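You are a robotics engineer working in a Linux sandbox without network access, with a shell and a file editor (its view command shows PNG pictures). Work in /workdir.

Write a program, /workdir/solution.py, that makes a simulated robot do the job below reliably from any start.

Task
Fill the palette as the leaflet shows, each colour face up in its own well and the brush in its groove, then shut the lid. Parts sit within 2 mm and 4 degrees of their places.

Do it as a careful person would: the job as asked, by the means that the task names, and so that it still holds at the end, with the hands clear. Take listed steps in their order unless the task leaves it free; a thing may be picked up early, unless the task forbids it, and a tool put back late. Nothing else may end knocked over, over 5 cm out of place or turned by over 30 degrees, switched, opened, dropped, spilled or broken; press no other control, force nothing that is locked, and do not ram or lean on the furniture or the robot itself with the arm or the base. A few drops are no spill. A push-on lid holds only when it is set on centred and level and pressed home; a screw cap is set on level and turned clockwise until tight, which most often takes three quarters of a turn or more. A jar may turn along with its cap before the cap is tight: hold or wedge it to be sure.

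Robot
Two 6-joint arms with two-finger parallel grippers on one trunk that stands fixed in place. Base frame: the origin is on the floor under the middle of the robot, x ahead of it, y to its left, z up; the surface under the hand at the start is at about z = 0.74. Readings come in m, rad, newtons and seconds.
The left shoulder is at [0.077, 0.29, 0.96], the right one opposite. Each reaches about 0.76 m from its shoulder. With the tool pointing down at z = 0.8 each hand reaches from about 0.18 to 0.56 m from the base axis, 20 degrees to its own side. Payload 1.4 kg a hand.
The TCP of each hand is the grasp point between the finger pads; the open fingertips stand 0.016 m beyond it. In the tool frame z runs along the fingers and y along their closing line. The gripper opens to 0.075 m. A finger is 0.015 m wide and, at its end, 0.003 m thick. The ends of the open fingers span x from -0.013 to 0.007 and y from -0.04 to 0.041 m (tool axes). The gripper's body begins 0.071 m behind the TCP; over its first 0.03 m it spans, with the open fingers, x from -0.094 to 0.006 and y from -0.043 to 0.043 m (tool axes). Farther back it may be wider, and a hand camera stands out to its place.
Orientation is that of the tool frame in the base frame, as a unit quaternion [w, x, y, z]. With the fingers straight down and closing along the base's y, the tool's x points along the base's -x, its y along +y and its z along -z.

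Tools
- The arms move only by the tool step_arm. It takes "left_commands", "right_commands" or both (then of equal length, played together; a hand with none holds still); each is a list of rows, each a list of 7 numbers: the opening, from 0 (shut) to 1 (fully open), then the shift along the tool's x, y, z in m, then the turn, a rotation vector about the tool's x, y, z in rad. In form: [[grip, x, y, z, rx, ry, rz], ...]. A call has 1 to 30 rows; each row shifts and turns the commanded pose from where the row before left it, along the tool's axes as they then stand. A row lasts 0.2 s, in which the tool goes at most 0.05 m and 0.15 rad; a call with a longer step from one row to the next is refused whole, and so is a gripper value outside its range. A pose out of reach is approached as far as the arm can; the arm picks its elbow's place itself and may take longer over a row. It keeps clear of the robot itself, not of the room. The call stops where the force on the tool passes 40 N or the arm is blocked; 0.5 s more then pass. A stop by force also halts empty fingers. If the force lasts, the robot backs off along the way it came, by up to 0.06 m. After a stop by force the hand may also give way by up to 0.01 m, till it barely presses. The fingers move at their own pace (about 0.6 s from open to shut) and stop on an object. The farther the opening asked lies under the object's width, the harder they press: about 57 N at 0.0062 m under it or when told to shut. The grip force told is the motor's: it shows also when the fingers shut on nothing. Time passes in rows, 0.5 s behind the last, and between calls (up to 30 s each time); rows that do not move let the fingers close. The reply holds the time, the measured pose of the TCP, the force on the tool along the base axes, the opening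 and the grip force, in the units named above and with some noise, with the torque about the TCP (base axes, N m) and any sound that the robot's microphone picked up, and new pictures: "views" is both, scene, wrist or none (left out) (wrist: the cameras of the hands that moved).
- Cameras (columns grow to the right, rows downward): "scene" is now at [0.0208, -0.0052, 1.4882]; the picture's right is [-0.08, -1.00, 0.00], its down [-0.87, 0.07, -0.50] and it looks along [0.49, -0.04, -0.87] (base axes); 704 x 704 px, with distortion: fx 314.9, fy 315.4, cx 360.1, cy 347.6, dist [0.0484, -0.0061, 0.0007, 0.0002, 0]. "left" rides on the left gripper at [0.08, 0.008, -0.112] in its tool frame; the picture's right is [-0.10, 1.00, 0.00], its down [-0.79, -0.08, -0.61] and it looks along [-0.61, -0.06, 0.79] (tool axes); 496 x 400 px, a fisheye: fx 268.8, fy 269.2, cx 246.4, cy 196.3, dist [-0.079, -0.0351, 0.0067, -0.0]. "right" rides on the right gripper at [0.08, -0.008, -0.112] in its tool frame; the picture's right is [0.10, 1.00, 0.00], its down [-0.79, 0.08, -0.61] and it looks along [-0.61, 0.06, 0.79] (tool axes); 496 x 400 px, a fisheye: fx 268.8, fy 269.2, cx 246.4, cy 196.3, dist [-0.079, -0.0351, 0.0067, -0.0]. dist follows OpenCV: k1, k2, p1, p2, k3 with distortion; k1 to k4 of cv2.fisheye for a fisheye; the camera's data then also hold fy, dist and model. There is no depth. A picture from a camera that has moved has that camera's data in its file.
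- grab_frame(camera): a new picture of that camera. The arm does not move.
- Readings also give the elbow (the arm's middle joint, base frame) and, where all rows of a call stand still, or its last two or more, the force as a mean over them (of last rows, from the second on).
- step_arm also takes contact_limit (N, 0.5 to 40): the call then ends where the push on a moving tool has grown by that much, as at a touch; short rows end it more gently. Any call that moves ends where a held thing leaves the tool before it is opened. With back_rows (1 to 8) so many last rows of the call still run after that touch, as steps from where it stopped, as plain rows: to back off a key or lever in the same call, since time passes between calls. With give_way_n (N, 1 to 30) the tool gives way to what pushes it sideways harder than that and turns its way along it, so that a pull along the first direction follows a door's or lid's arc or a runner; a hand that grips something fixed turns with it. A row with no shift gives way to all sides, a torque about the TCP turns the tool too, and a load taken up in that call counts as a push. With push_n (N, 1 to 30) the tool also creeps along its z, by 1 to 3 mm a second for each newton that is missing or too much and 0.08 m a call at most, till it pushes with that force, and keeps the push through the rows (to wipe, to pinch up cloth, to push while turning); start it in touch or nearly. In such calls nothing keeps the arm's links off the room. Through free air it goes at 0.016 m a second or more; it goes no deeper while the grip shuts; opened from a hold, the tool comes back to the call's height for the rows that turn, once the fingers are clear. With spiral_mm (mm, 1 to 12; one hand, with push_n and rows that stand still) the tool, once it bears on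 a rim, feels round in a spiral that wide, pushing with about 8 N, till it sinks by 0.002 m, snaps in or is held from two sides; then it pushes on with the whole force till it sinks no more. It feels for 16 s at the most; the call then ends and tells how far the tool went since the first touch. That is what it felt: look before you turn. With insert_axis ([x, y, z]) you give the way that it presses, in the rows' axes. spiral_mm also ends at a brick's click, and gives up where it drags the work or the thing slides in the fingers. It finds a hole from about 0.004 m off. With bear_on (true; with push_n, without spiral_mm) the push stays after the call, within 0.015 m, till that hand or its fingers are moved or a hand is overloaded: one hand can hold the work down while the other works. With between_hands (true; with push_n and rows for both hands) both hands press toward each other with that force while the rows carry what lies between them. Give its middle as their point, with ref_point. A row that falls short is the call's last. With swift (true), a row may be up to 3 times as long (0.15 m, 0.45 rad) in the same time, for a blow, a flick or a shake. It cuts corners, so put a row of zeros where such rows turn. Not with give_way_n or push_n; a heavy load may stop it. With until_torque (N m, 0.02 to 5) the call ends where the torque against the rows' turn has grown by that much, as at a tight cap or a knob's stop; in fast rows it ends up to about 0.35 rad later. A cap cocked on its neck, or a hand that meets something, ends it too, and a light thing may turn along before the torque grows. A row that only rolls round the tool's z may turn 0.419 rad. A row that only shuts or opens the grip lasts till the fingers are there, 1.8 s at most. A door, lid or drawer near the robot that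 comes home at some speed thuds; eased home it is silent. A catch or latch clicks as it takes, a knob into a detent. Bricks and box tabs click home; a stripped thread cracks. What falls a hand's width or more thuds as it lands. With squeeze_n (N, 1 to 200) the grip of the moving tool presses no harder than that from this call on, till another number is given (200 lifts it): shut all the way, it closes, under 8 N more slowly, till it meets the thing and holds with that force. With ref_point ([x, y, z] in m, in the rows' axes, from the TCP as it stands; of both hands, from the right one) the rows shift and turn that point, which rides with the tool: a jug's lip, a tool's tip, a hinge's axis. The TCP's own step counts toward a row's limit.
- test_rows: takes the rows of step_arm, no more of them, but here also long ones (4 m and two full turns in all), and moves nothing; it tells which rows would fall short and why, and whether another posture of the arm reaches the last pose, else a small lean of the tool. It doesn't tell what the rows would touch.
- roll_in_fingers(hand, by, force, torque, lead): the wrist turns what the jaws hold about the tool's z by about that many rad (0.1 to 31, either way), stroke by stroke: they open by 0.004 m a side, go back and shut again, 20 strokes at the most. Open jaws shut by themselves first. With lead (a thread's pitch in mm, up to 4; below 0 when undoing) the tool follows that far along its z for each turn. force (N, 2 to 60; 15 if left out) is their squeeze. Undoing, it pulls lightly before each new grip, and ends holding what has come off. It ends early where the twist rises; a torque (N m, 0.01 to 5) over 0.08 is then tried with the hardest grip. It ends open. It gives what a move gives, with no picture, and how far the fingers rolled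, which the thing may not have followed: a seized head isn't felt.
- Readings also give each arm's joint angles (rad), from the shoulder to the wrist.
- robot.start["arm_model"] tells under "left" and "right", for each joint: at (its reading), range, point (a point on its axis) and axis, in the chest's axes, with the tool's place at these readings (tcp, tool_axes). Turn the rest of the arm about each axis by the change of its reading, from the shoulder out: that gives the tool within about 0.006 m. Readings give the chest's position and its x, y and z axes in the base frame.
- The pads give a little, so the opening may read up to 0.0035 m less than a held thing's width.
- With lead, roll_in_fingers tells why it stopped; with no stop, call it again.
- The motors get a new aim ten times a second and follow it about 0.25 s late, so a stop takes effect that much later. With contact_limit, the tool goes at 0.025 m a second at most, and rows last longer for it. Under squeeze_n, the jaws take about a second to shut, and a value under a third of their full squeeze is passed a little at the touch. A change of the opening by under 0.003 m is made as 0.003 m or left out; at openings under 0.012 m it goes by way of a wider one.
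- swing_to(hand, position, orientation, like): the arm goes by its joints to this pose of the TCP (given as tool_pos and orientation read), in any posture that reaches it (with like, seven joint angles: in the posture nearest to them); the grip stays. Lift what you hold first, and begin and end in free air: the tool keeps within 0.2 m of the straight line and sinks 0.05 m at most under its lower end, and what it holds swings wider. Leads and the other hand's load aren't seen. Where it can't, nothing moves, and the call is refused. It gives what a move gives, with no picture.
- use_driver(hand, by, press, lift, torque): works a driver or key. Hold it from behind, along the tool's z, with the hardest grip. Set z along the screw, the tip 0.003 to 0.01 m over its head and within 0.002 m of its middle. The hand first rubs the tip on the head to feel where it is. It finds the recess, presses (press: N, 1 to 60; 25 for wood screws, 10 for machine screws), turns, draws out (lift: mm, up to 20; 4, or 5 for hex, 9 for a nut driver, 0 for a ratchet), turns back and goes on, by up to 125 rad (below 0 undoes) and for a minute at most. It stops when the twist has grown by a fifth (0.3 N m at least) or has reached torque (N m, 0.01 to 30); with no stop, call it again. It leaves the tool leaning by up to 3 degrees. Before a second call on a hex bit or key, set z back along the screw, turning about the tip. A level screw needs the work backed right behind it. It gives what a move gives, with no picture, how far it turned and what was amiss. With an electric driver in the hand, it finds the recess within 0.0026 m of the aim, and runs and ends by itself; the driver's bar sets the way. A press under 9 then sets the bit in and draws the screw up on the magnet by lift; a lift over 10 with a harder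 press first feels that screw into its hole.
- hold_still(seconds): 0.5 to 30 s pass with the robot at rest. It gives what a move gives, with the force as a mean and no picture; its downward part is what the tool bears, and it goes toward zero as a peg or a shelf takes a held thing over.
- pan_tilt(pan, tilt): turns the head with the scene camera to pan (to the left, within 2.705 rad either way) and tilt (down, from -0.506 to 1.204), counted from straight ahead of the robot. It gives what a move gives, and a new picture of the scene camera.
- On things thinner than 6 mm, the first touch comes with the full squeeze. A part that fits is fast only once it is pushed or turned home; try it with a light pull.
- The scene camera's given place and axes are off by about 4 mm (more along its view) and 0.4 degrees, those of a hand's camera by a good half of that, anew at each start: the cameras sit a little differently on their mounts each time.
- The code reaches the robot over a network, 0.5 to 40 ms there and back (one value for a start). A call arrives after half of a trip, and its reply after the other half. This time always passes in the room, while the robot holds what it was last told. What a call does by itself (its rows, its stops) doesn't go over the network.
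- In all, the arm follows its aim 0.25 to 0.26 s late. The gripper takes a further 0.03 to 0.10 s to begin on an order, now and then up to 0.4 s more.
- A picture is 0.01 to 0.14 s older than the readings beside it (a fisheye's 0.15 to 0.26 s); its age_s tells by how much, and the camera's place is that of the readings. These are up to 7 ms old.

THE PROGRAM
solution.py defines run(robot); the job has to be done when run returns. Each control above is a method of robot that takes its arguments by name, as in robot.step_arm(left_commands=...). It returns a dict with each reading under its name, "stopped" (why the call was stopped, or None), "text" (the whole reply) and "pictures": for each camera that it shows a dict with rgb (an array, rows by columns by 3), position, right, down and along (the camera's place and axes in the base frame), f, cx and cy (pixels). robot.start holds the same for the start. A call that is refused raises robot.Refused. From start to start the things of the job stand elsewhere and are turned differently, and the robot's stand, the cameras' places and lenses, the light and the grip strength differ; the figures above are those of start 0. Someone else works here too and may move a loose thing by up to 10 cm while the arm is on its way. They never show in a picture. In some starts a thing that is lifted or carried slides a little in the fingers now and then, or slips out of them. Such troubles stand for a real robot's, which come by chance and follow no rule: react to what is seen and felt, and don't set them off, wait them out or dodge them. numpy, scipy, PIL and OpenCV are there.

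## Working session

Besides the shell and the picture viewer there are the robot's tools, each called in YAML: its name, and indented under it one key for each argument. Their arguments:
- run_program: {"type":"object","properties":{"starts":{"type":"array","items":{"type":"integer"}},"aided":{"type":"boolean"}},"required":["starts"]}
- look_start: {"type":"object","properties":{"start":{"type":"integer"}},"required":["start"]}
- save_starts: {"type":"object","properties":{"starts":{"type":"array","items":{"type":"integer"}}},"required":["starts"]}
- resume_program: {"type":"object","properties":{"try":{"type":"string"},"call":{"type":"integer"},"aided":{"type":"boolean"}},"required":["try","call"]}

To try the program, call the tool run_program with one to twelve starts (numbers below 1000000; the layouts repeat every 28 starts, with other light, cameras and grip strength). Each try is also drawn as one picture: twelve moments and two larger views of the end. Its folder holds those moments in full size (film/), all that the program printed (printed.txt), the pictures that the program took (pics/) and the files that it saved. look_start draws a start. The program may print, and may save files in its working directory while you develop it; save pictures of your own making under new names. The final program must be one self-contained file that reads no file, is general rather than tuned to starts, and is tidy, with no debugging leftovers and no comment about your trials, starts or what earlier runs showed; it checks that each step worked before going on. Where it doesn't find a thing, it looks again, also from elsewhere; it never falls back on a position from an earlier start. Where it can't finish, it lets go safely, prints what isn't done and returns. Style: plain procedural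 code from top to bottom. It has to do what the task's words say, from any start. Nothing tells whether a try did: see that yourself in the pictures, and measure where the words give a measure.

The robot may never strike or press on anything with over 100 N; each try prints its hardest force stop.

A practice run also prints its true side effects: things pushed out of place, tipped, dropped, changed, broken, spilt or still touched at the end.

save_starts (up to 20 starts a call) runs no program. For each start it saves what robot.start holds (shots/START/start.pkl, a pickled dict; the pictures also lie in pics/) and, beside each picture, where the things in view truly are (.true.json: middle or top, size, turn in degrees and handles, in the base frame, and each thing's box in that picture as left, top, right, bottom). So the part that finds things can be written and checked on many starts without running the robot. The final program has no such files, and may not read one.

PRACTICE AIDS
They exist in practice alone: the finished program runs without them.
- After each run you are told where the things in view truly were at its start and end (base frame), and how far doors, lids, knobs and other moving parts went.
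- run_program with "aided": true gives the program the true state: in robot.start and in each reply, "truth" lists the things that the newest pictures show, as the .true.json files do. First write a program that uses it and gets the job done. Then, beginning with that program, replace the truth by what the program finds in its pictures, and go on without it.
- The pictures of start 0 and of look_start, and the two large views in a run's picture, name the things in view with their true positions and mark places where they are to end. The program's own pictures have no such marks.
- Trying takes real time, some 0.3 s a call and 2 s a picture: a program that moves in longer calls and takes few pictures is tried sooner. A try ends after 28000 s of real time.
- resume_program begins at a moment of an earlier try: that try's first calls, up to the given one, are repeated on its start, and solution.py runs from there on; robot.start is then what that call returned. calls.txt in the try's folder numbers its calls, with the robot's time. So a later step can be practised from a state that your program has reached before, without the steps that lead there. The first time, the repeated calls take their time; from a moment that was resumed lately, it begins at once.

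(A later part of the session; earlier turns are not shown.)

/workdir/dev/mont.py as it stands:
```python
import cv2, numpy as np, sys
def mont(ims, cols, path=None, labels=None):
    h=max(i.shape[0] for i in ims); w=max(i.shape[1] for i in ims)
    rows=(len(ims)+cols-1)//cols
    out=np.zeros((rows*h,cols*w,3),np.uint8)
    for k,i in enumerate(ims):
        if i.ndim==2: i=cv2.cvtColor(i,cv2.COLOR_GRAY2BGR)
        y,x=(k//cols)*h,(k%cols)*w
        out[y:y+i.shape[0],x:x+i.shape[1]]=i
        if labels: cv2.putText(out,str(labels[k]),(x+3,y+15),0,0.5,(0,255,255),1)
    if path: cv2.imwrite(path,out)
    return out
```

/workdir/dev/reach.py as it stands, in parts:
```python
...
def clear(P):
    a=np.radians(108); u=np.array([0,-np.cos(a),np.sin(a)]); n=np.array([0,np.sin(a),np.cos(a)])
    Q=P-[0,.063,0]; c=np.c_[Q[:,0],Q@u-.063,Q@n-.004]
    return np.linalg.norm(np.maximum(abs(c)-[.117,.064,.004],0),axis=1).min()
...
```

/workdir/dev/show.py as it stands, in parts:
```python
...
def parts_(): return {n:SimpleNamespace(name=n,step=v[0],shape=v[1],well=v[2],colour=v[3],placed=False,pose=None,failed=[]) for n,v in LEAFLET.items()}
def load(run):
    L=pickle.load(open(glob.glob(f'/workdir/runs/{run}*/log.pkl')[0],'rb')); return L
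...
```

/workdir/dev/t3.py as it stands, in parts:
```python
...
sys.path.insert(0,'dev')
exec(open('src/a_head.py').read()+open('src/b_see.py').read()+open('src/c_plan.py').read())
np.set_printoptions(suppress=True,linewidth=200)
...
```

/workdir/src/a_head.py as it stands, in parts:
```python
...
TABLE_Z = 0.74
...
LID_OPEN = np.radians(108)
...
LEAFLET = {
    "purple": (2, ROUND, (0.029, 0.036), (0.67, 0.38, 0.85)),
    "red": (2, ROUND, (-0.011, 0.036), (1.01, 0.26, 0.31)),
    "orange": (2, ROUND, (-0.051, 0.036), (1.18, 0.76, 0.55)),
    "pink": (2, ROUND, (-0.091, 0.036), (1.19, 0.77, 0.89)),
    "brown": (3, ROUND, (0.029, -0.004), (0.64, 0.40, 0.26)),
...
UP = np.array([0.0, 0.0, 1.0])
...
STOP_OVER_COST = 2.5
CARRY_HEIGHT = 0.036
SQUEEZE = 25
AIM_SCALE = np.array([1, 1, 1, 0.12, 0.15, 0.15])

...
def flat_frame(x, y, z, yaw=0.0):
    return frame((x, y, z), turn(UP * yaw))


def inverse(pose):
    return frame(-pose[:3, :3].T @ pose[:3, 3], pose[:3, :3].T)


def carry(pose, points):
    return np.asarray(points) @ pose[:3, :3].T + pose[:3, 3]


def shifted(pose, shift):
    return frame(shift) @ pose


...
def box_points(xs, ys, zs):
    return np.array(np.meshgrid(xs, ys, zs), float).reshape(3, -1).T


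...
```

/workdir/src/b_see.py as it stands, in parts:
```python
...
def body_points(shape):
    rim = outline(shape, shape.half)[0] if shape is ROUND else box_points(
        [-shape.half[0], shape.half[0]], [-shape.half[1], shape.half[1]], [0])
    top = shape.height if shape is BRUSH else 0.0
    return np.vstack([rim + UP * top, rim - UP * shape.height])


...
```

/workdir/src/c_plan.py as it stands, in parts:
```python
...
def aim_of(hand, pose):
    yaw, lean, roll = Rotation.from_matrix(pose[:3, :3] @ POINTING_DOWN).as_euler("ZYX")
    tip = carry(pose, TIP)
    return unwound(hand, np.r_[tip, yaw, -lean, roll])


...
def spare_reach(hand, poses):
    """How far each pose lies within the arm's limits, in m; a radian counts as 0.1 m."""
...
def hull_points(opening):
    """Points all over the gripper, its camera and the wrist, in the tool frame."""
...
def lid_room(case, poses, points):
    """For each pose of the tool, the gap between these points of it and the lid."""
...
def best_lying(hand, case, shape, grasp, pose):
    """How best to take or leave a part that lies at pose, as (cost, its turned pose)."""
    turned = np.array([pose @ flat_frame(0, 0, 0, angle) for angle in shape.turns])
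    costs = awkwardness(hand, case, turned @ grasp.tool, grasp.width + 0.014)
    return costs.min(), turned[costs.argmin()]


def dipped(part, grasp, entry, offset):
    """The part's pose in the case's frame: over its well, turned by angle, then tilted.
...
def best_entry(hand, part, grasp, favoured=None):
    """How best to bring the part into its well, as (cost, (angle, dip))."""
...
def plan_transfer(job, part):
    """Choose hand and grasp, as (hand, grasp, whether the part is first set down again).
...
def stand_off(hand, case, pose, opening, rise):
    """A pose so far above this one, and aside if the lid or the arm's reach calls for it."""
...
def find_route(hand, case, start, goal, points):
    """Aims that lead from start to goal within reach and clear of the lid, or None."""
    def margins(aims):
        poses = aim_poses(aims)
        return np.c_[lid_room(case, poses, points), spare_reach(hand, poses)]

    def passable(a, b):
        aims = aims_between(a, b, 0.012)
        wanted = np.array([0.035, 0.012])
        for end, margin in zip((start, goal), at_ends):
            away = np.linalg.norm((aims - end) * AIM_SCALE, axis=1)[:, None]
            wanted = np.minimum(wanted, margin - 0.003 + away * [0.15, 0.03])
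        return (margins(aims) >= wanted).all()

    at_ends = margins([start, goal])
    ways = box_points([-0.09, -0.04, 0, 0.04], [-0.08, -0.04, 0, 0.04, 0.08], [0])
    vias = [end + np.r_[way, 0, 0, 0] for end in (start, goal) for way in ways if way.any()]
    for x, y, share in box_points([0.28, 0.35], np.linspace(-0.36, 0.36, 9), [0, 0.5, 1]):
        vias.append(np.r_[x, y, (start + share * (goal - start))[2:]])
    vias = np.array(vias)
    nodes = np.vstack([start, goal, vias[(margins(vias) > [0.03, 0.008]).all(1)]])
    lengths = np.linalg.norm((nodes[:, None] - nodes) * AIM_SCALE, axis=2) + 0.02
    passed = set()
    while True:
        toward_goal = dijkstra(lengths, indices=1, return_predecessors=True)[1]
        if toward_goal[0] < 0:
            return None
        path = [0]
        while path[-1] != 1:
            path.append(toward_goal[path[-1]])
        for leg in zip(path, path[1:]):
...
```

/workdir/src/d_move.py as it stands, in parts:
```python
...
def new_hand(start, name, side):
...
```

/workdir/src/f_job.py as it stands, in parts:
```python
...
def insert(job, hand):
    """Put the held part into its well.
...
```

```bash
cd /workdir && ls runs/015_start16 runs/015_start16/film && cat dev/show.py
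```

```text
runs/015_start16:
calls.txt
film
film.png
log.pkl
pics
printed.txt
solution.py

runs/015_start16/film:
00_0s.png
01_750s.png
02_1180s.png
03_1488s.png
04_1676s.png
05_1734s.png
06_1777s.png
07_1799s.png
08_1820s.png
09_1841s.png
10_1868s.png
11_1883s.png
import pickle,json,time,sys,glob
sys.path.insert(0,'/workdir/dev')
from mont import mont
exec('\n'.join(open(f).read() for f in sorted(glob.glob('/workdir/src/*.py'))))
np.set_printoptions(suppress=True,linewidth=200)
def parts_(): return {n:SimpleNamespace(name=n,step=v[0],shape=v[1],well=v[2],colour=v[3],placed=False,pose=None,failed=[]) for n,v in LEAFLET.items()}
def load(run):
    L=pickle.load(open(glob.glob(f'/workdir/runs/{run}*/log.pkl')[0],'rb')); return L
def getview(L,n):
    e=[e for e in L if e['kind']=='view' and e['n']==n][0]; p=dict(e['picture']); p['rgb']=cv2.imdecode(p['rgb'],1)
    if e['hand']=='scene': return head_view(p)
    return hand_view(SimpleNamespace(mount=e['mount'],given_mount=e['given_mount'],white=e['white']),p,e['op'])
def draw(L,n,zoom=2,crop=None,over=True):
    v=getview(L,n); im=cv2.resize(v.picture['rgb'][...,::-1],None,fx=zoom,fy=zoom,interpolation=cv2.INTER_CUBIC); P=parts_()
    def dots(pts,c):
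        for u in project(v,pts):
            if np.abs(u).max()<3000: cv2.circle(im,tuple(np.round(((u+.5)*zoom-.5)*8).astype(int)),6,c,-1,shift=3)
    if over:
      for e in L:
        if e.get('n')==n and e['kind']=='case':
            for p in P.values(): dots(carry(e['pose'],outline(p.shape,p.shape.well)[0]+[*p.well,0]),(0,255,0))
            dots(carry(e['pose'],outline(OBLONG,CASE_HALF,.005)[0]),(0,255,0))
        if e.get('n')==n and e['kind']=='part':
            s=P[e['name']].shape; dots(carry(e['pose'],outline(s,s.face)[0]),(255,255,0))
    if crop:
        c=project(v,carry(v.tool,[TIP]))[0]; x,y=int((c[0]-crop[0])*zoom),int((c[1]-crop[1])*zoom); im=im[max(y,0):y+2*crop[1]*zoom,max(x,0):x+2*crop[0]*zoom]
    return im
if __name__=='__main__':
    L=load(sys.argv[1]); ns=eval(sys.argv[2]); z=int(sys.argv[3]) if len(sys.argv)>3 else 1; crop=eval(sys.argv[4]) if len(sys.argv)>4 else None
    ims=[draw(L,n,z,crop,len(sys.argv)<6) for n in ns]
    mont(ims,min(len(ims),max(1,2000//ims[0].shape[1])),'/workdir/view/a.png',list(ns))
```

```bash
cd /workdir && tail -c +24001 runs/015_start16/printed.txt
```

```text
.31 | -5.2 -6.5 0.2] tip 1.7 range 0.9 share 0.67 room 37 F 2.8
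#322 seated? yellow 0.98 [1.03 0.25 -0.12 | 0.0 -0.1 0.1] pinned [0.94 0.26] TRUTH [ 0. -1. -1.] tilt 0
#323 head cream 0.67 [ 0.426 -0.29 ]
#323 == cream right turn 0.0 lean 0 stop [7.7 0.  4.1]
#324 spot cream 0.68
#324 skew [-1.03 -11.24 3.96 | -1.7 -0.1 1.3] aim [ 0.43 -0.29  0.79  1.7  -0.    0.  ]
#326 touch [0.83 1.04 -4.49 | -0.3 -0.4 -0.1] F 3.8 cmd [-1.6 -0.5 -6.9]
#327 round [-0.5  0.4  0. ] [4, 6]
#328 shut 0.029 [1.98 0.19 0.57 | 0.2 -0.4 0.1] range -2.8
#328 set down at [ 0.302 -0.128] [ 0.3  -0.13  0.74 -0.   -0.01 -0.  ]
#330 head cream 0.52 [ 0.298 -0.136]
#330 == cream left turn 0.0 lean 5  [4.6 0.  4.1]
#331 spot cream 0.45
#331 skew [-0.73 -16.74 2.04 | 0.6 -2.8 -3.8] aim [ 0.3  -0.14  0.79  0.    0.09  0.  ]
#333 touch [-0.30 0.29 -0.97 | -1.1 0.7 0.8] F 1.2 cmd [-2.4 -0.  -5.8]
#334 round [-1.4  0.3 -1. ] [4, 8]
#335 round [-1.4 -0.8 -0.5] [8, 4]
#336 shut 0.0293 [2.43 -0.37 0.95 | -0.5 -0.0 0.2] range -3.6
#337 case skew [5.59 -5.50 -2.83 | 0.4 -4.0 -1.6] 0.73 aim [0.51 0.08 0.79 0.11 0.27 0.1 ] cost 4.5
#339 hover [2.64 2.44 5.97 | 6.1 -5.0 0.5] tip 6.7 range -5.6 share 0.71 room 10 F -0.8 [4, 3, 3]
#340 dipped [3.67 2.69 0.48 | 5.5 -6.5 0.2] tip 1.4 range -5.0 share 0.66 room 8 F 0.5 7
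#341 drawn [1.29 1.02 -0.03 | 5.7 -6.8 -0.3] tip 1.3 range -6.1 share 0.68 room 10 F 1.3 5
#342 down [1.45 0.77 -0.17 | 5.6 -7.0 0.2] tip 1.0 range -5.3 share 0.68 room 10 F 4.3
#343 seated? cream 1.00 [-1.45 0.12 4.88 | 11.8 0.9 -0.5] pinned [1.89 0.7 ] TRUTH [1. 0. 1.] tilt 11
#344 head cream 0.55 [0.5   0.113]
#344 == cream left turn 1.6 lean 5  [11.1  5.3  4.1]
#345 spot case 0.65
#345 seated? cream 0.91 [0.65 2.03 5.66 | 9.7 -0.6 0.9] pinned [ 0.75 -0.21] TRUTH [1. 0. 1.] tilt 11
#345 spot cream 0.51
#345 skew [-9.80 20.93 -6.45 | 0.4 2.0 -0.4] aim [ 0.49  0.1   0.79 -1.44 -0.09  0.  ]
#347 round [-3.2  0.9 -2.4] [4, 10]
#348 round [ 1.9 -2.9  0.8] [10, 2]
#349 round [ 0.1 -0.3 -2. ] [2, 10]
#350 head cream 0.54 [0.5   0.113]
#350 == cream left turn 1.6 lean 5  [11.8  6.   4. ]
#351 spot case 0.64
#351 seated? cream 0.97 [0.61 2.07 5.78 | 10.2 1.1 0.2] pinned [ 0.71 -0.24] TRUTH [1. 0. 1.] tilt 10
#351 spot cream 0.50
#351 skew [-10.07 20.42 -6.20 | 0.1 1.4 -0.6] aim [ 0.49  0.1   0.79 -1.44 -0.09  0.  ]
#353 round [-2.7  0.5  2. ] [4, 10]
#354 round [-1.6  0.  -0.6] [10, 5]
#355 shut 0.047 [-0.19 0.34 0.28 | -11.1 0.6 0.8] range -0.4
#356 LOST TRACK cream 0.46
#356 NO ROUTE [ 0.495  0.106  0.79  -1.468  0.212 -0.012] [ 0.29   0.42   0.79   0.5    0.212 -0.012]
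#357 head case 0.15
#357 head case 0.57
#358 head case 0.16
#358 head case 0.61
#358 case at [0.375 0.276] 70.0
#359 spot case 0.19
#360 head case 0.31
#360 head case 0.54
#361 head case 0.34
#361 head case 0.57
#362 head case 0.22
#362 head case 0.51
#363 head case 0.33
#363 head case 0.55
#363 set down at [0.326 0.   ] [ 0.33  0.    0.74 -0.01  0.07 -0.02]
#363 NO ROUTE [ 0.29   0.42   0.787  0.5    0.218 -0.089] [ 0.326  0.     0.78  -0.014  0.072 -0.023]
#365 head case 0.35
#365 head case 0.54
#366 head case 0.37
#366 head case 0.58
#367 head case 0.27
#367 head case 0.52
#368 head case 0.38
#368 head case 0.56
#368 no plan
#369 head case 0.35
#369 head case 0.54
#370 head case 0.38
#370 head case 0.58
#371 head case 0.27
#371 head case 0.51
#372 head case 0.37
#372 head case 0.56
#372 no plan
#373 head case 0.35
#373 head case 0.54
#374 head case 0.38
#374 head case 0.58
#375 head case 0.28
#375 head case 0.51
#376 head case 0.38
#376 head case 0.55
#376 no plan
#377 head case 0.35
#377 head case 0.55
#378 head case 0.38
#378 head case 0.57
#379 head case 0.27
#379 head case 0.51
#380 head case 0.38
#380 head case 0.55
#380 no plan
#381 head case 0.35
#381 head case 0.54
#382 head case 0.38
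#382 head case 0.57
#383 head case 0.27
#383 head case 0.51
#384 head case 0.37
#384 head case 0.56
#384 no plan
#385 head case 0.36
#385 head case 0.54
#386 head case 0.37
#386 head case 0.57
#387 head case 0.27
#387 head case 0.51
#388 head case 0.38
#388 head case 0.55
#388 no plan
#389 head case 0.36
#389 head case 0.54
#390 head case 0.37
#390 head case 0.57
#391 head case 0.27
#391 head case 0.51
#392 head case 0.38
#392 head case 0.55
#392 no plan
#393 head case 0.35
#393 head case 0.54
#394 head case 0.38
#394 head case 0.57
#395 head case 0.27
#395 head case 0.52
#396 head case 0.37
#396 head case 0.56
#396 no plan
#397 head case 0.36
#397 head case 0.55
#398 head case 0.38
#398 head case 0.58
#399 head case 0.27
#399 head case 0.51
#400 head case 0.37
#400 head case 0.55
Not done: purple, red, pink, brown, teal, green, cream, brush, shutting the lid
```

View /workdir/runs/015_start16/film.png

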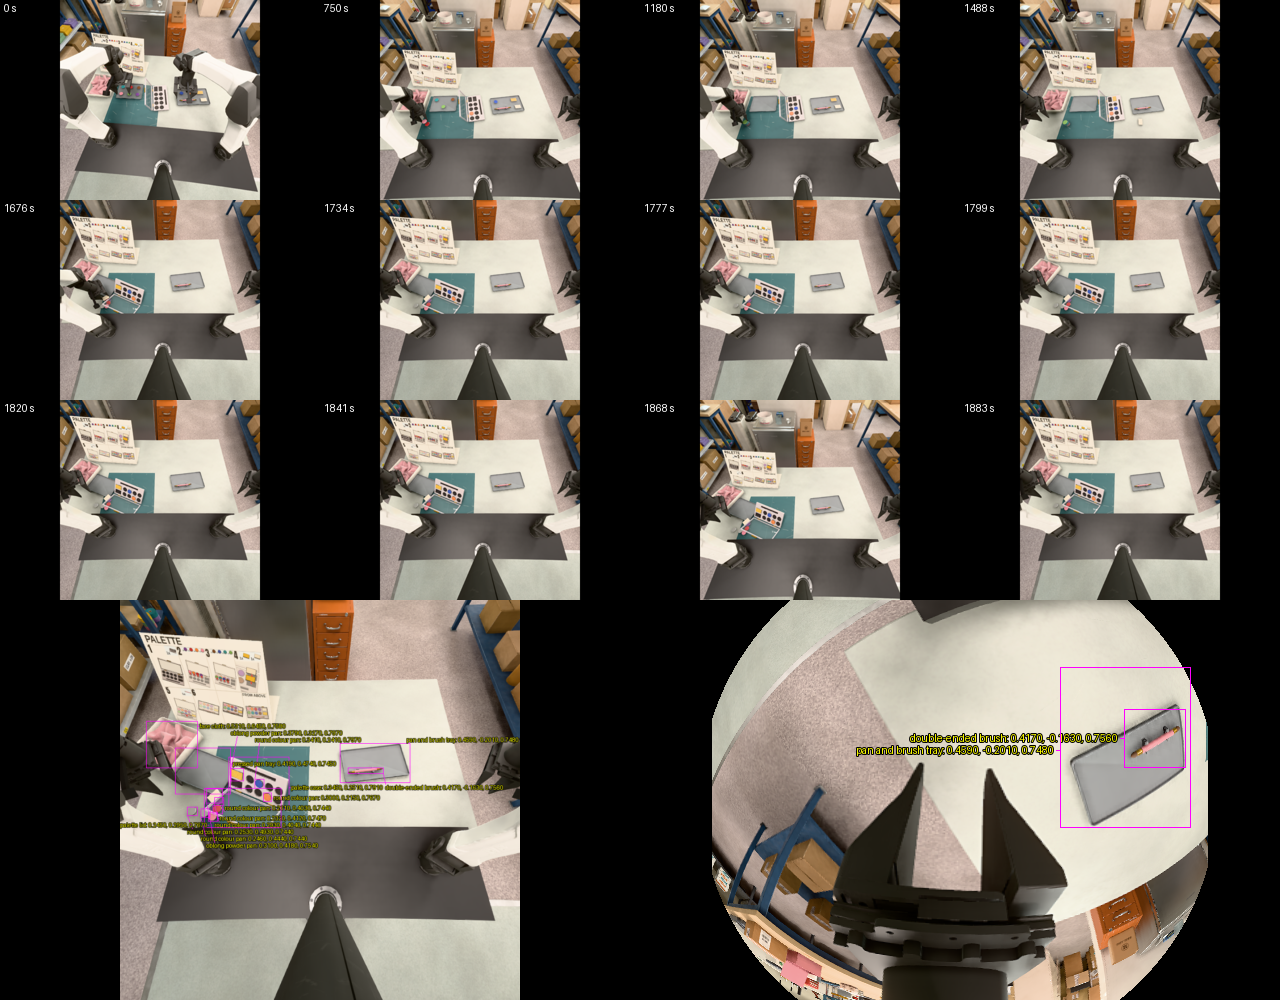

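```bash
cd /workdir && ls shots/0 shots/0/pics && python -c "
import json
t=json.load(open('shots/0/pics/000_scene.true.json'))
t=t['things'] if isinstance(t,dict) else t
for x in t: print({k:v for k,v in x.items() if k!='box'})
" && cat dev/mont.py && cat dev/t4.py
```

```text
shots/0:
pics
start.pkl

shots/0/pics:
000_left.json
000_left.png
000_left.true.json
000_right.json
000_right.png
000_right.true.json
000_scene.json
000_scene.png
000_scene.true.json
{'name': 'palette case', 'centre': [0.453, -0.021, 0.745], 'size': [0.232, 0.12, 0.011], 'yaw': -41.0, 'tilt': 0, 'foot_top_z': [0.74, 0.751]}
{'name': 'round colour pan', 'centre': [0.416, 0.305, 0.748], 'size': [0.032, 0.032, 0.008], 'yaw': -92.0, 'tilt': 0, 'foot_top_z': [0.744, 0.751]}
{'name': 'round colour pan', 'centre': [0.482, -0.284, 0.748], 'size': [0.032, 0.032, 0.008], 'yaw': -84.0, 'tilt': 0, 'foot_top_z': [0.744, 0.751]}
{'name': 'round colour pan', 'centre': [0.482, 0.235, 0.748], 'size': [0.032, 0.032, 0.008], 'yaw': -92.0, 'tilt': 0, 'foot_top_z': [0.744, 0.751]}
{'name': 'round colour pan', 'centre': [0.412, 0.169, 0.748], 'size': [0.032, 0.032, 0.008], 'yaw': -92.0, 'tilt': 0, 'foot_top_z': [0.744, 0.751]}
{'name': 'round colour pan', 'centre': [0.414, 0.237, 0.748], 'size': [0.032, 0.032, 0.008], 'yaw': -92.0, 'tilt': 0, 'foot_top_z': [0.744, 0.751]}
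{'name': 'round colour pan', 'centre': [0.484, 0.303, 0.748], 'size': [0.032, 0.032, 0.008], 'yaw': -92.0, 'tilt': 0, 'foot_top_z': [0.744, 0.751]}
{'name': 'round colour pan', 'centre': [0.475, -0.217, 0.748], 'size': [0.032, 0.032, 0.008], 'yaw': -84.0, 'tilt': 0, 'foot_top_z': [0.744, 0.751]}
{'name': 'round colour pan', 'centre': [0.48, 0.167, 0.748], 'size': [0.032, 0.032, 0.008], 'yaw': -92.0, 'tilt': 0, 'foot_top_z': [0.744, 0.751]}
{'name': 'oblong powder pan', 'centre': [0.424, -0.393, 0.748], 'size': [0.048, 0.03, 0.008], 'yaw': -84.0, 'tilt': 0, 'foot_top_z': [0.744, 0.751]}
{'name': 'oblong powder pan', 'centre': [0.491, -0.371, 0.748], 'size': [0.048, 0.03, 0.008], 'yaw': -84.0, 'tilt': 0, 'foot_top_z': [0.744, 0.751]}
{'name': 'double-ended brush', 'centre': [0.41, -0.266, 0.756], 'size': [0.14, 0.01, 0.01], 'yaw': -84.0, 'tilt': 15, 'foot_top_z': [0.75, 0.762]}
{'name': 'palette lid', 'centre': [0.513, 0.048, 0.81], 'handles': [[0.526, 0.063, 0.868]], 'moves': 'turns', 'axis': [-0.75, 0.66, 0.0], 'pivot': [0.495, 0.027, 0.751], 'now': 108.7, 'shut_open': [0.0, 108.0]}
{'name': 'pressed pan tray', 'centre': [0.448, 0.236, 0.745], 'size': [0.21, 0.15, 0.011], 'yaw': -92.0, 'tilt': 0, 'foot_top_z': [0.74, 0.751]}
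{'name': 'pan and brush tray', 'centre': [0.45, -0.305, 0.748], 'size': [0.26, 0.15, 0.016], 'yaw': -84.0, 'tilt': 0, 'foot_top_z': [0.74, 0.756]}
{'name': 'face cloth', 'centre': [0.496, 0.466, 0.758], 'corners': [[0.594, 0.554, 0.756], [0.405, 0.555, 0.747], [0.396, 0.403, 0.747], [0.594, 0.376, 0.751]], 'top_z': 0.788, 'own_corners': [[0.594, 0.554, 0.756], [0.405, 0.555, 0.747], [0.396, 0.403, 0.747], [0.594, 0.376, 0.751]], 'lies_open': 0.39}
import cv2, numpy as np, sys
def mont(ims, cols, path=None, labels=None):
    h=max(i.shape[0] for i in ims); w=max(i.shape[1] for i in ims)
    rows=(len(ims)+cols-1)//cols
    out=np.zeros((rows*h,cols*w,3),np.uint8)
    for k,i in enumerate(ims):
        if i.ndim==2: i=cv2.cvtColor(i,cv2.COLOR_GRAY2BGR)
        y,x=(k//cols)*h,(k%cols)*w
        out[y:y+i.shape[0],x:x+i.shape[1]]=i
        if labels: cv2.putText(out,str(labels[k]),(x+3,y+15),0,0.5,(0,255,255),1)
    if path: cv2.imwrite(path,out)
    return out
import sys; sys.path.insert(0,'dev')
from show import *
names=['pink','orange','red','purple','green','teal','blue','brown','cream','yellow','brush']
def world(s):
    d=pickle.load(open(f'shots/{s}/start.pkl','rb')); t=json.load(open(f'shots/{s}/pics/000_scene.true.json'))['things']
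    c=[x for x in t if x['name']=='palette case'][0]; T=dict(zip(names,[x for x in t if x['name'].endswith((' pan','d brush'))]))
    job=SimpleNamespace(hands=[new_hand(d,'left',1),new_hand(d,'right',-1)],case=SimpleNamespace(pose=flat_frame(*c['centre'][:2],.751,np.radians(c['yaw'])),lid=LID_OPEN),parts=list(parts_().values()))
    for h in job.hands: h.case=job.case
    for p in job.parts: p.pose=flat_frame(*T[p.name]['centre'][:2],TABLE_Z+p.shape.lying,np.radians(T[p.name]['yaw']))
    return job
if __name__=='__main__':
  print(' '*3,' '.join('%-16s'%k for k in LEAFLET))
  for s in range(28):
    job=world(s); out=[]; t0=time.time()
    for p in job.parts:
        r=plan_transfer(job,p,True); pre=''
        if r and r[2]:
            pre=r[0].name[0]+'%.0f>'%job.dev_costs[1]; p.pose=flat_frame(.3,0,.7475,0); r=plan_transfer(job,p,False)
        if r is None: out.append('%-16s'%(pre+'NONE')); continue
        h,g,_=r; c,a,dip=best_entry(h,job.case,p,g); P=(job.case.pose@dipped(p,g,a,dip,(0,0,.0075))@g.tool)[None]
        out.append('%-16s'%(pre+'%s%2.0f r%.0f s%.0f'%(h.name[0].upper(),np.degrees(np.arccos(-P[0,2,2])),1000*lid_room(job.case,P,hull_points(g.width+.004))[0],1000*spare_reach(h,P)[0])))
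    print('%2d '%s,*out,'%.1f'%(time.time()-t0))
```

```bash
cd /workdir && python -c "
import sys; sys.path.insert(0,'dev')
import cv2
from mont import mont
ims=[cv2.imread(f'shots/{n}/pics/000_scene.png')[130:470,100:620] for n in range(0,28,2)][:12]
mont(ims,4,'view/a.png',list(range(0,24,2)))
"
```

```text
(no output)
```

View /workdir/view/a.png

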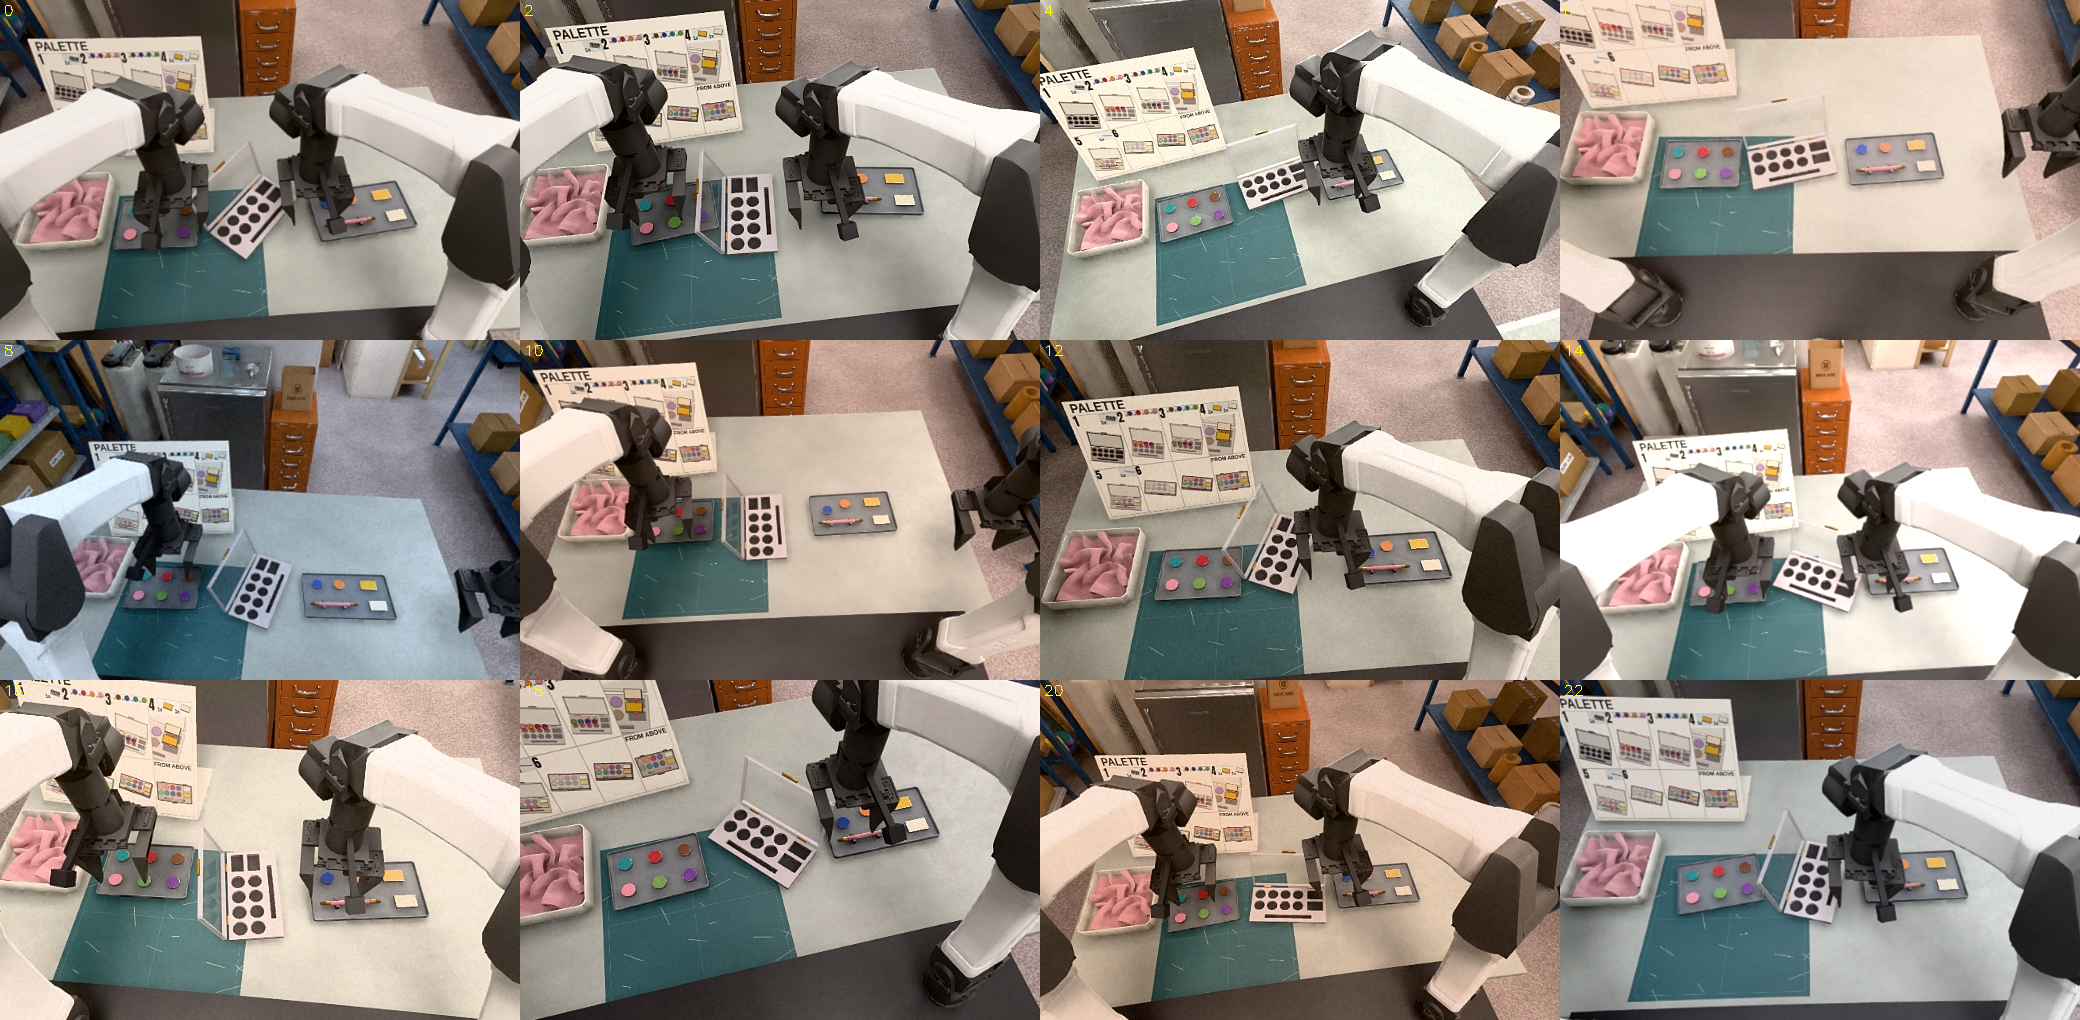

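```bash
cd /workdir && python - <<'E'
import re
s=open('src/c_plan.py').read()
old=s[s.index("    at_ends = margins([start, goal])"):s.index("    passed = set()")]
new='''    at_ends = margins([start, goal])
    ways = box_points([-0.09, -0.04, 0, 0.04], [-0.08, -0.04, 0, 0.04, 0.08], [0])
    vias = [end + np.r_[way, 0, 0, 0] for end in (start, goal) for way in ways]
    for x, y, share in box_points([0.27, 0.35], np.linspace(-0.36, 0.36, 9), [0, 0.5, 1]):
        vias.append(np.r_[x, y, (start + share * (goal - start))[2:]])
    vias = np.vstack([vias, np.array(vias) * [1, 1, 0, 1, 1, 1] + [0, 0, OVER_THE_LID, 0, 0, 0]])
    nodes = np.vstack([start, goal, vias[(margins(vias) > [0.03, 0.008]).all(1)]])
    lengths = np.linalg.norm((nodes[:, None] - nodes) * AIM_SCALE, axis=2) + 0.02
'''
s=s.replace(old,new)
open('src/c_plan.py','w').write(s)
s=open('src/a_head.py').read()
s=s.replace("CARRY_HEIGHT = 0.036\n","CARRY_HEIGHT = 0.036\nOVER_THE_LID = 0.915\n")
open('src/a_head.py','w').write(s)
E
cat > dev/t4.py <<'E'
import sys; sys.path.insert(0,'dev')
from show import *
names=['pink','orange','red','purple','green','teal','blue','brown','cream','yellow','brush']
def world(s):
    d=pickle.load(open(f'shots/{s}/start.pkl','rb')); t=json.load(open(f'shots/{s}/pics/000_scene.true.json'))['things']
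    c=[x for x in t if x['name']=='palette case'][0]; T=dict(zip(names,[x for x in t if x['name'].endswith((' pan','d brush'))]))
    job=SimpleNamespace(hands=[new_hand(d,'left',1),new_hand(d,'right',-1)],case=SimpleNamespace(pose=flat_frame(*c['centre'][:2],.751,np.radians(c['yaw'])),lid=LID_OPEN),parts=list(parts_().values()))
    for h in job.hands: h.case=job.case
    for p in job.parts: p.pose=flat_frame(*T[p.name]['centre'][:2],TABLE_Z+p.shape.lying,np.radians(T[p.name]['yaw']))
    return job
def route(h,job,a,b,pts):
    t0=time.time(); r=find_route(h,job.case,a,b,pts); TT.append(time.time()-t0)
    return 'X' if r is None else ('^' if r[:,2].max()>max(a[2],b[2])+.03 else '-')
TT=[]
if __name__=='__main__':
  print(' '*3,' '.join('%-20s'%k for k in LEAFLET))
  for s in (eval(sys.argv[1]) if len(sys.argv)>1 else range(28)):
    job=world(s); out=[]; t0=time.time(); TT.clear()
    for p in job.parts:
        pre=''
        for k in range(2):
            r=plan_transfer(job,p)
            if r is None: break
            h,g,stop=r; pk=np.array([0.25,0.45*h.side,0.93,0.5*h.side,0,0]); op=g.width+.014
            pose=best_lying(h,job.case,p.shape,g,p.pose)[1]@g.tool
            a=aim_of(h,stand_off(h,job.case,pose,op,.045)); rs=route(h,job,pk,a,hull_points(op))
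            a=aim_of(h,stand_off(h,job.case,pose,g.width,CARRY_HEIGHT))
            pts=np.vstack([hull_points(g.width),carry(inverse(g.tool),body_points(p.shape))])
            if not stop: break
            p.pose=flat_frame(.3,-0.05,.7475,0); p.failed=[]
            b=aim_of(h,shifted(best_lying(h,job.case,p.shape,g,p.pose)[1]@g.tool,CARRY_HEIGHT*UP)); rs+=route(h,job,a,b,pts)
            pre=h.name[0]+rs+'>'
        if r is None: out.append('%-20s'%(pre+'NONE')); continue
        c,e=best_entry(h,p,g); P=(job.case.pose@dipped(p,g,e,(0,0,.0075))@g.tool)[None]
        b=aim_of(h,stand_off(h,job.case,P[0],g.width,CARRY_HEIGHT-.004)); rs+=route(h,job,a,b,pts)+route(h,job,b,pk,hull_points(op))
        out.append('%-20s'%(pre+'%s%s%2.0f r%.0f s%.0f'%(h.name[0].upper(),rs,np.degrees(np.arccos(-P[0,2,2])),1000*lid_room(job.case,P,hull_points(g.width+.004))[0],1000*spare_reach(h,P)[0])))
    print('%2d '%s,*out,'%.1f %.1f'%(time.time()-t0,max(TT)),flush=True)
E
(timeout 550 python dev/t4.py "range(0,14)" > view/t4a.txt & timeout 550 python dev/t4.py "range(14,28)" > view/t4b.txt; wait); cat view/t4a.txt view/t4b.txt
```

```text
    purple               red                  orange               pink                 brown                blue                 teal                 green                yellow               cream                brush               
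 0  l-->R---31 r22 s96   L---31 r22 s37       R---31 r22 s115      L--- 6 r11 s79       L-^-16 r45 s20       R--- 6 r46 s52       L-^- 6 r46 s54       L--- 6 r46 s80       R--- 8 r48 s39       R---32 r22 s70       R--- 0 r83 s65       1.7 0.2
 1  L---31 r22 s39       L---31 r22 s69       R---31 r22 s56       L---31 r22 s122      L---21 r45 s35       R--- 6 r42 s30       L--- 6 r46 s41       L--- 6 r46 s66       R--- 5 r40 s42       R---32 r22 s134      R--- 0 r83 s45       1.0 0.0
 2  l-^>R---31 r22 s25   L-^-16 r7 s72        R---31 r22 s90       L-^- 6 r11 s81       l-^>L---21 r45 s37   R---11 r40 s24       L-^- 6 r46 s46       L-^- 6 r46 s73       R---27 r48 s19       r-->L---27 r9 s23    R---12 r95 s44       2.9 0.3
 3  L-^- 6 r8 s47        L-^- 6 r8 s72        R---31 r18 s30       L-^- 6 r11 s89       L-^-16 r45 s54       R---31 r36 s35       L-^- 6 r46 s71       L-^- 6 r46 s78       r-->L---17 r39 s30   r-->L---17 r9 s30    R---27 r95 s36       2.9 0.3
 4  l-->R---31 r22 s59   l-->R---31 r22 s47   R---31 r22 s33       L---31 r19 s28       l-->R---16 r29 s31   R---21 r40 s42       L---26 r35 s21       L---26 r46 s38       R--- 5 r48 s43       R---32 r22 s73       R--- 0 r83 s28       1.1 0.0
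 5  L---31 r22 s33       L---31 r22 s33       R-^-31 r22 s66       L---31 r22 s22       L---21 r40 s28       R-^- 6 r36 s83       L---21 r33 s24       L---26 r35 s32       R-^- 8 r40 s104      R-^- 5 r10 s96       R-^- 5 r80 s57       1.9 0.3
 6  L---31 r22 s100      L---31 r22 s125      R---36 r23 s29       L---31 r22 s143      L--- 6 r46 s47       R---21 r40 s30       L--- 6 r46 s79       L--- 6 r46 s85       R--- 5 r48 s35       R---32 r22 s93       R---11 r95 s40       1.0 0.1
 7  L---31 r22 s28       L---31 r22 s57       R---31 r22 s43       L---31 r22 s109      L---21 r39 s32       R---16 r43 s36       L--- 6 r46 s35       L--- 6 r46 s53       R--- 5 r48 s64       R---32 r22 s119      R--- 0 r83 s32       0.9 0.0
 8  L-^-11 r8 s28        L-^- 6 r8 s45        R---31 r22 s84       L--- 6 r11 s88       L-^-16 r45 s40       R---16 r43 s33       L-^- 6 r46 s73       L-^- 6 r46 s85       R---27 r51 s28       R---32 r22 s16       R---11 r95 s50       2.5 0.3
 9  R---31 r22 s66       l-->R---31 r22 s26   R-^-26 r8 s36        l-->R---36 r10 s30   l-->R--- 6 r36 s32   R-^-16 r43 s38       l-->R---21 r47 s22   l-->R---31 r47 s27   R-^- 5 r40 s59       R-^- 5 r10 s60       R---10 r82 s29       1.9 0.2
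10  L-^-11 r8 s25        L-^- 6 r8 s39        R---31 r22 s84       L-^- 6 r11 s83       L-^-21 r45 s42       R---16 r45 s37       L-^- 6 r46 s50       L-^- 6 r46 s74       R---32 r48 s31       r-->L---27 r9 s30    R---12 r95 s34       2.8 0.3
11  L---26 r8 s28        L---31 r22 s23       r-->L---31 r22 s62   L--- 6 r11 s61       L---26 r36 s32       R---31 r50 s26       L--- 6 r46 s29       L--- 6 r46 s64       R---37 r61 s26       r-->L---37 r9 s24    R---11 r95 s30       1.2 0.1
12  l-->R---31 r22 s27   L-^-21 r8 s46        R---31 r22 s74       L--- 6 r11 s61       l-^>R---21 r32 s27   R---16 r34 s26       L-^-11 r46 s34       L-^- 6 r46 s51       R---32 r48 s27       R---37 r22 s21       R---11 r95 s39       1.9 0.2
13  l-->R---21 r8 s33    l-->R---31 r9 s35    R-^-36 r9 s18        l-->R---46 r8 s17    l-->R---21 r33 s23   R-^-31 r35 s29       l-->R---36 r31 s15   l-->R---46 r22 s19   R-^-17 r39 s56       R-^-12 r10 s36       R-^-27 r64 s16       2.9 0.2
    purple               red                  orange               pink                 brown                blue                 teal                 green                yellow               cream                brush               
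14  L---31 r22 s71       L---31 r22 s83       R---31 r22 s38       L---31 r22 s96       L--- 6 r46 s23       R-^-11 r40 s49       L--- 6 r46 s37       L--- 6 r46 s43       R-^- 5 r40 s65       R--- 5 r10 s74       R-^- 0 r83 s32       1.4 0.2
15  R---31 r22 s24       l-->R---31 r22 s26   R-^-31 r22 s28       l-->R---31 r22 s25   L---31 r44 s30       R-^- 6 r36 s79       l-->R--- 6 r38 s52   l-->R---11 r38 s34   R-^- 5 r40 s94       R-^- 5 r10 s92       R-^-25 r80 s136      2.8 0.4
16  L-^- 6 r8 s72        L-^- 6 r8 s82        R---31 r22 s95       L-^- 6 r11 s98       L-^-11 r46 s69       R---11 r46 s30       L-^- 6 r46 s83       L-^- 6 r46 s89       R---27 r48 s23       r-->L---12 r10 s40   R---12 r95 s43       2.7 0.2
17  l-->R--- 6 r8 s74    l-->R--- 6 r8 s42    R-^-16 r7 s47        l-->R---21 r8 s29    L---26 r36 s23       R-^-11 r40 s44       l-->R---16 r42 s31   l-->R---26 r38 s40   R-^- 5 r40 s78       R-^- 5 r10 s70       R-^-25 r80 s88       3.2 0.4
18  L---31 r22 s38       L---31 r22 s34       R-^-31 r22 s23       L---31 r22 s17       L---21 r40 s33       R-^- 6 r45 s31       L---21 r33 s23       L---26 r35 s30       R-^- 5 r40 s72       R-^- 5 r10 s76       R---25 r80 s126      1.4 0.1
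19  L---31 r22 s74       L---31 r22 s68       r-->L---31 r22 s58   L---31 r22 s46       L--- 6 r45 s26       R-^-21 r47 s19       L---16 r29 s31       L---21 r40 s40       R-^- 8 r40 s40       R-^- 8 r10 s40       R---20 r81 s32       1.4 0.1
20  L---31 r22 s76       L---31 r22 s100      R---31 r22 s82       L---31 r22 s137      L---11 r46 s34       R--- 6 r36 s60       L--- 6 r46 s65       L--- 6 r46 s72       R--- 5 r40 s68       R---32 r22 s133      R--- 0 r83 s64       1.1 0.1
21  L-^-21 r8 s30        L-^-31 r18 s33       R---31 r22 s35       L-^- 6 r11 s76       L-^-21 r40 s29       R---26 r36 s34       L-^- 6 r46 s40       L-^- 6 r46 s76       r-->L---32 r37 s24   r-->L---32 r9 s24    R---12 r95 s26       2.3 0.3
22  l-^>R---31 r22 s23   L-^-16 r7 s37        R---31 r22 s80       L-^- 6 r11 s69       L-^-26 r44 s29       R---16 r43 s32       L-^-11 r46 s39       L-^- 6 r46 s55       R---32 r48 s30       R---37 r22 s13       R---11 r95 s29       2.2 0.2
23  l-->R---31 r22 s102  L---31 r22 s50       R---31 r22 s92       L--- 6 r11 s69       l-->R--- 6 r46 s51   R--- 6 r46 s44       L-^- 6 r46 s47       L--- 6 r46 s76       R--- 5 r48 s63       R--- 5 r10 s31       R--- 0 r83 s51       1.5 0.1
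24  L-^- 6 r8 s30        L-^- 6 r8 s69        R---31 r22 s78       L-^- 6 r11 s94       L-^-11 r46 s41       R---16 r34 s31       L-^- 6 r46 s80       L-^- 6 r46 s91       R---27 r51 s20       R---37 r22 s25       R---11 r95 s42       2.5 0.3
25  l-->R---31 r22 s40   l-->R---31 r22 s41   R---31 r22 s39       L---31 r22 s63       l-->R---21 r40 s35   R---21 r40 s36       L---16 r34 s24       L--- 6 r40 s28       R---22 r40 s34       R---32 r22 s32       R---11 r95 s60       1.2 0.0
26  R---31 r22 s81       l-->R---31 r22 s58   R---31 r22 s32       l-->R---36 r20 s32   l-->R--- 6 r42 s32   R---16 r43 s31       l-->R---21 r39 s30   L---31 r50 s23       R---22 r41 s115      R---32 r22 s102      R--- 5 r82 s35       1.3 0.0
27  L-^- 6 r8 s59        L-^- 6 r8 s81        R---31 r22 s116      L-^- 6 r11 s101      L-^- 6 r46 s48       R--- 6 r46 s39       L-^- 6 r46 s88       L-^- 6 r46 s97       R---17 r48 s30       R---32 r22 s53       R--- 0 r83 s48       2.7 0.3
```

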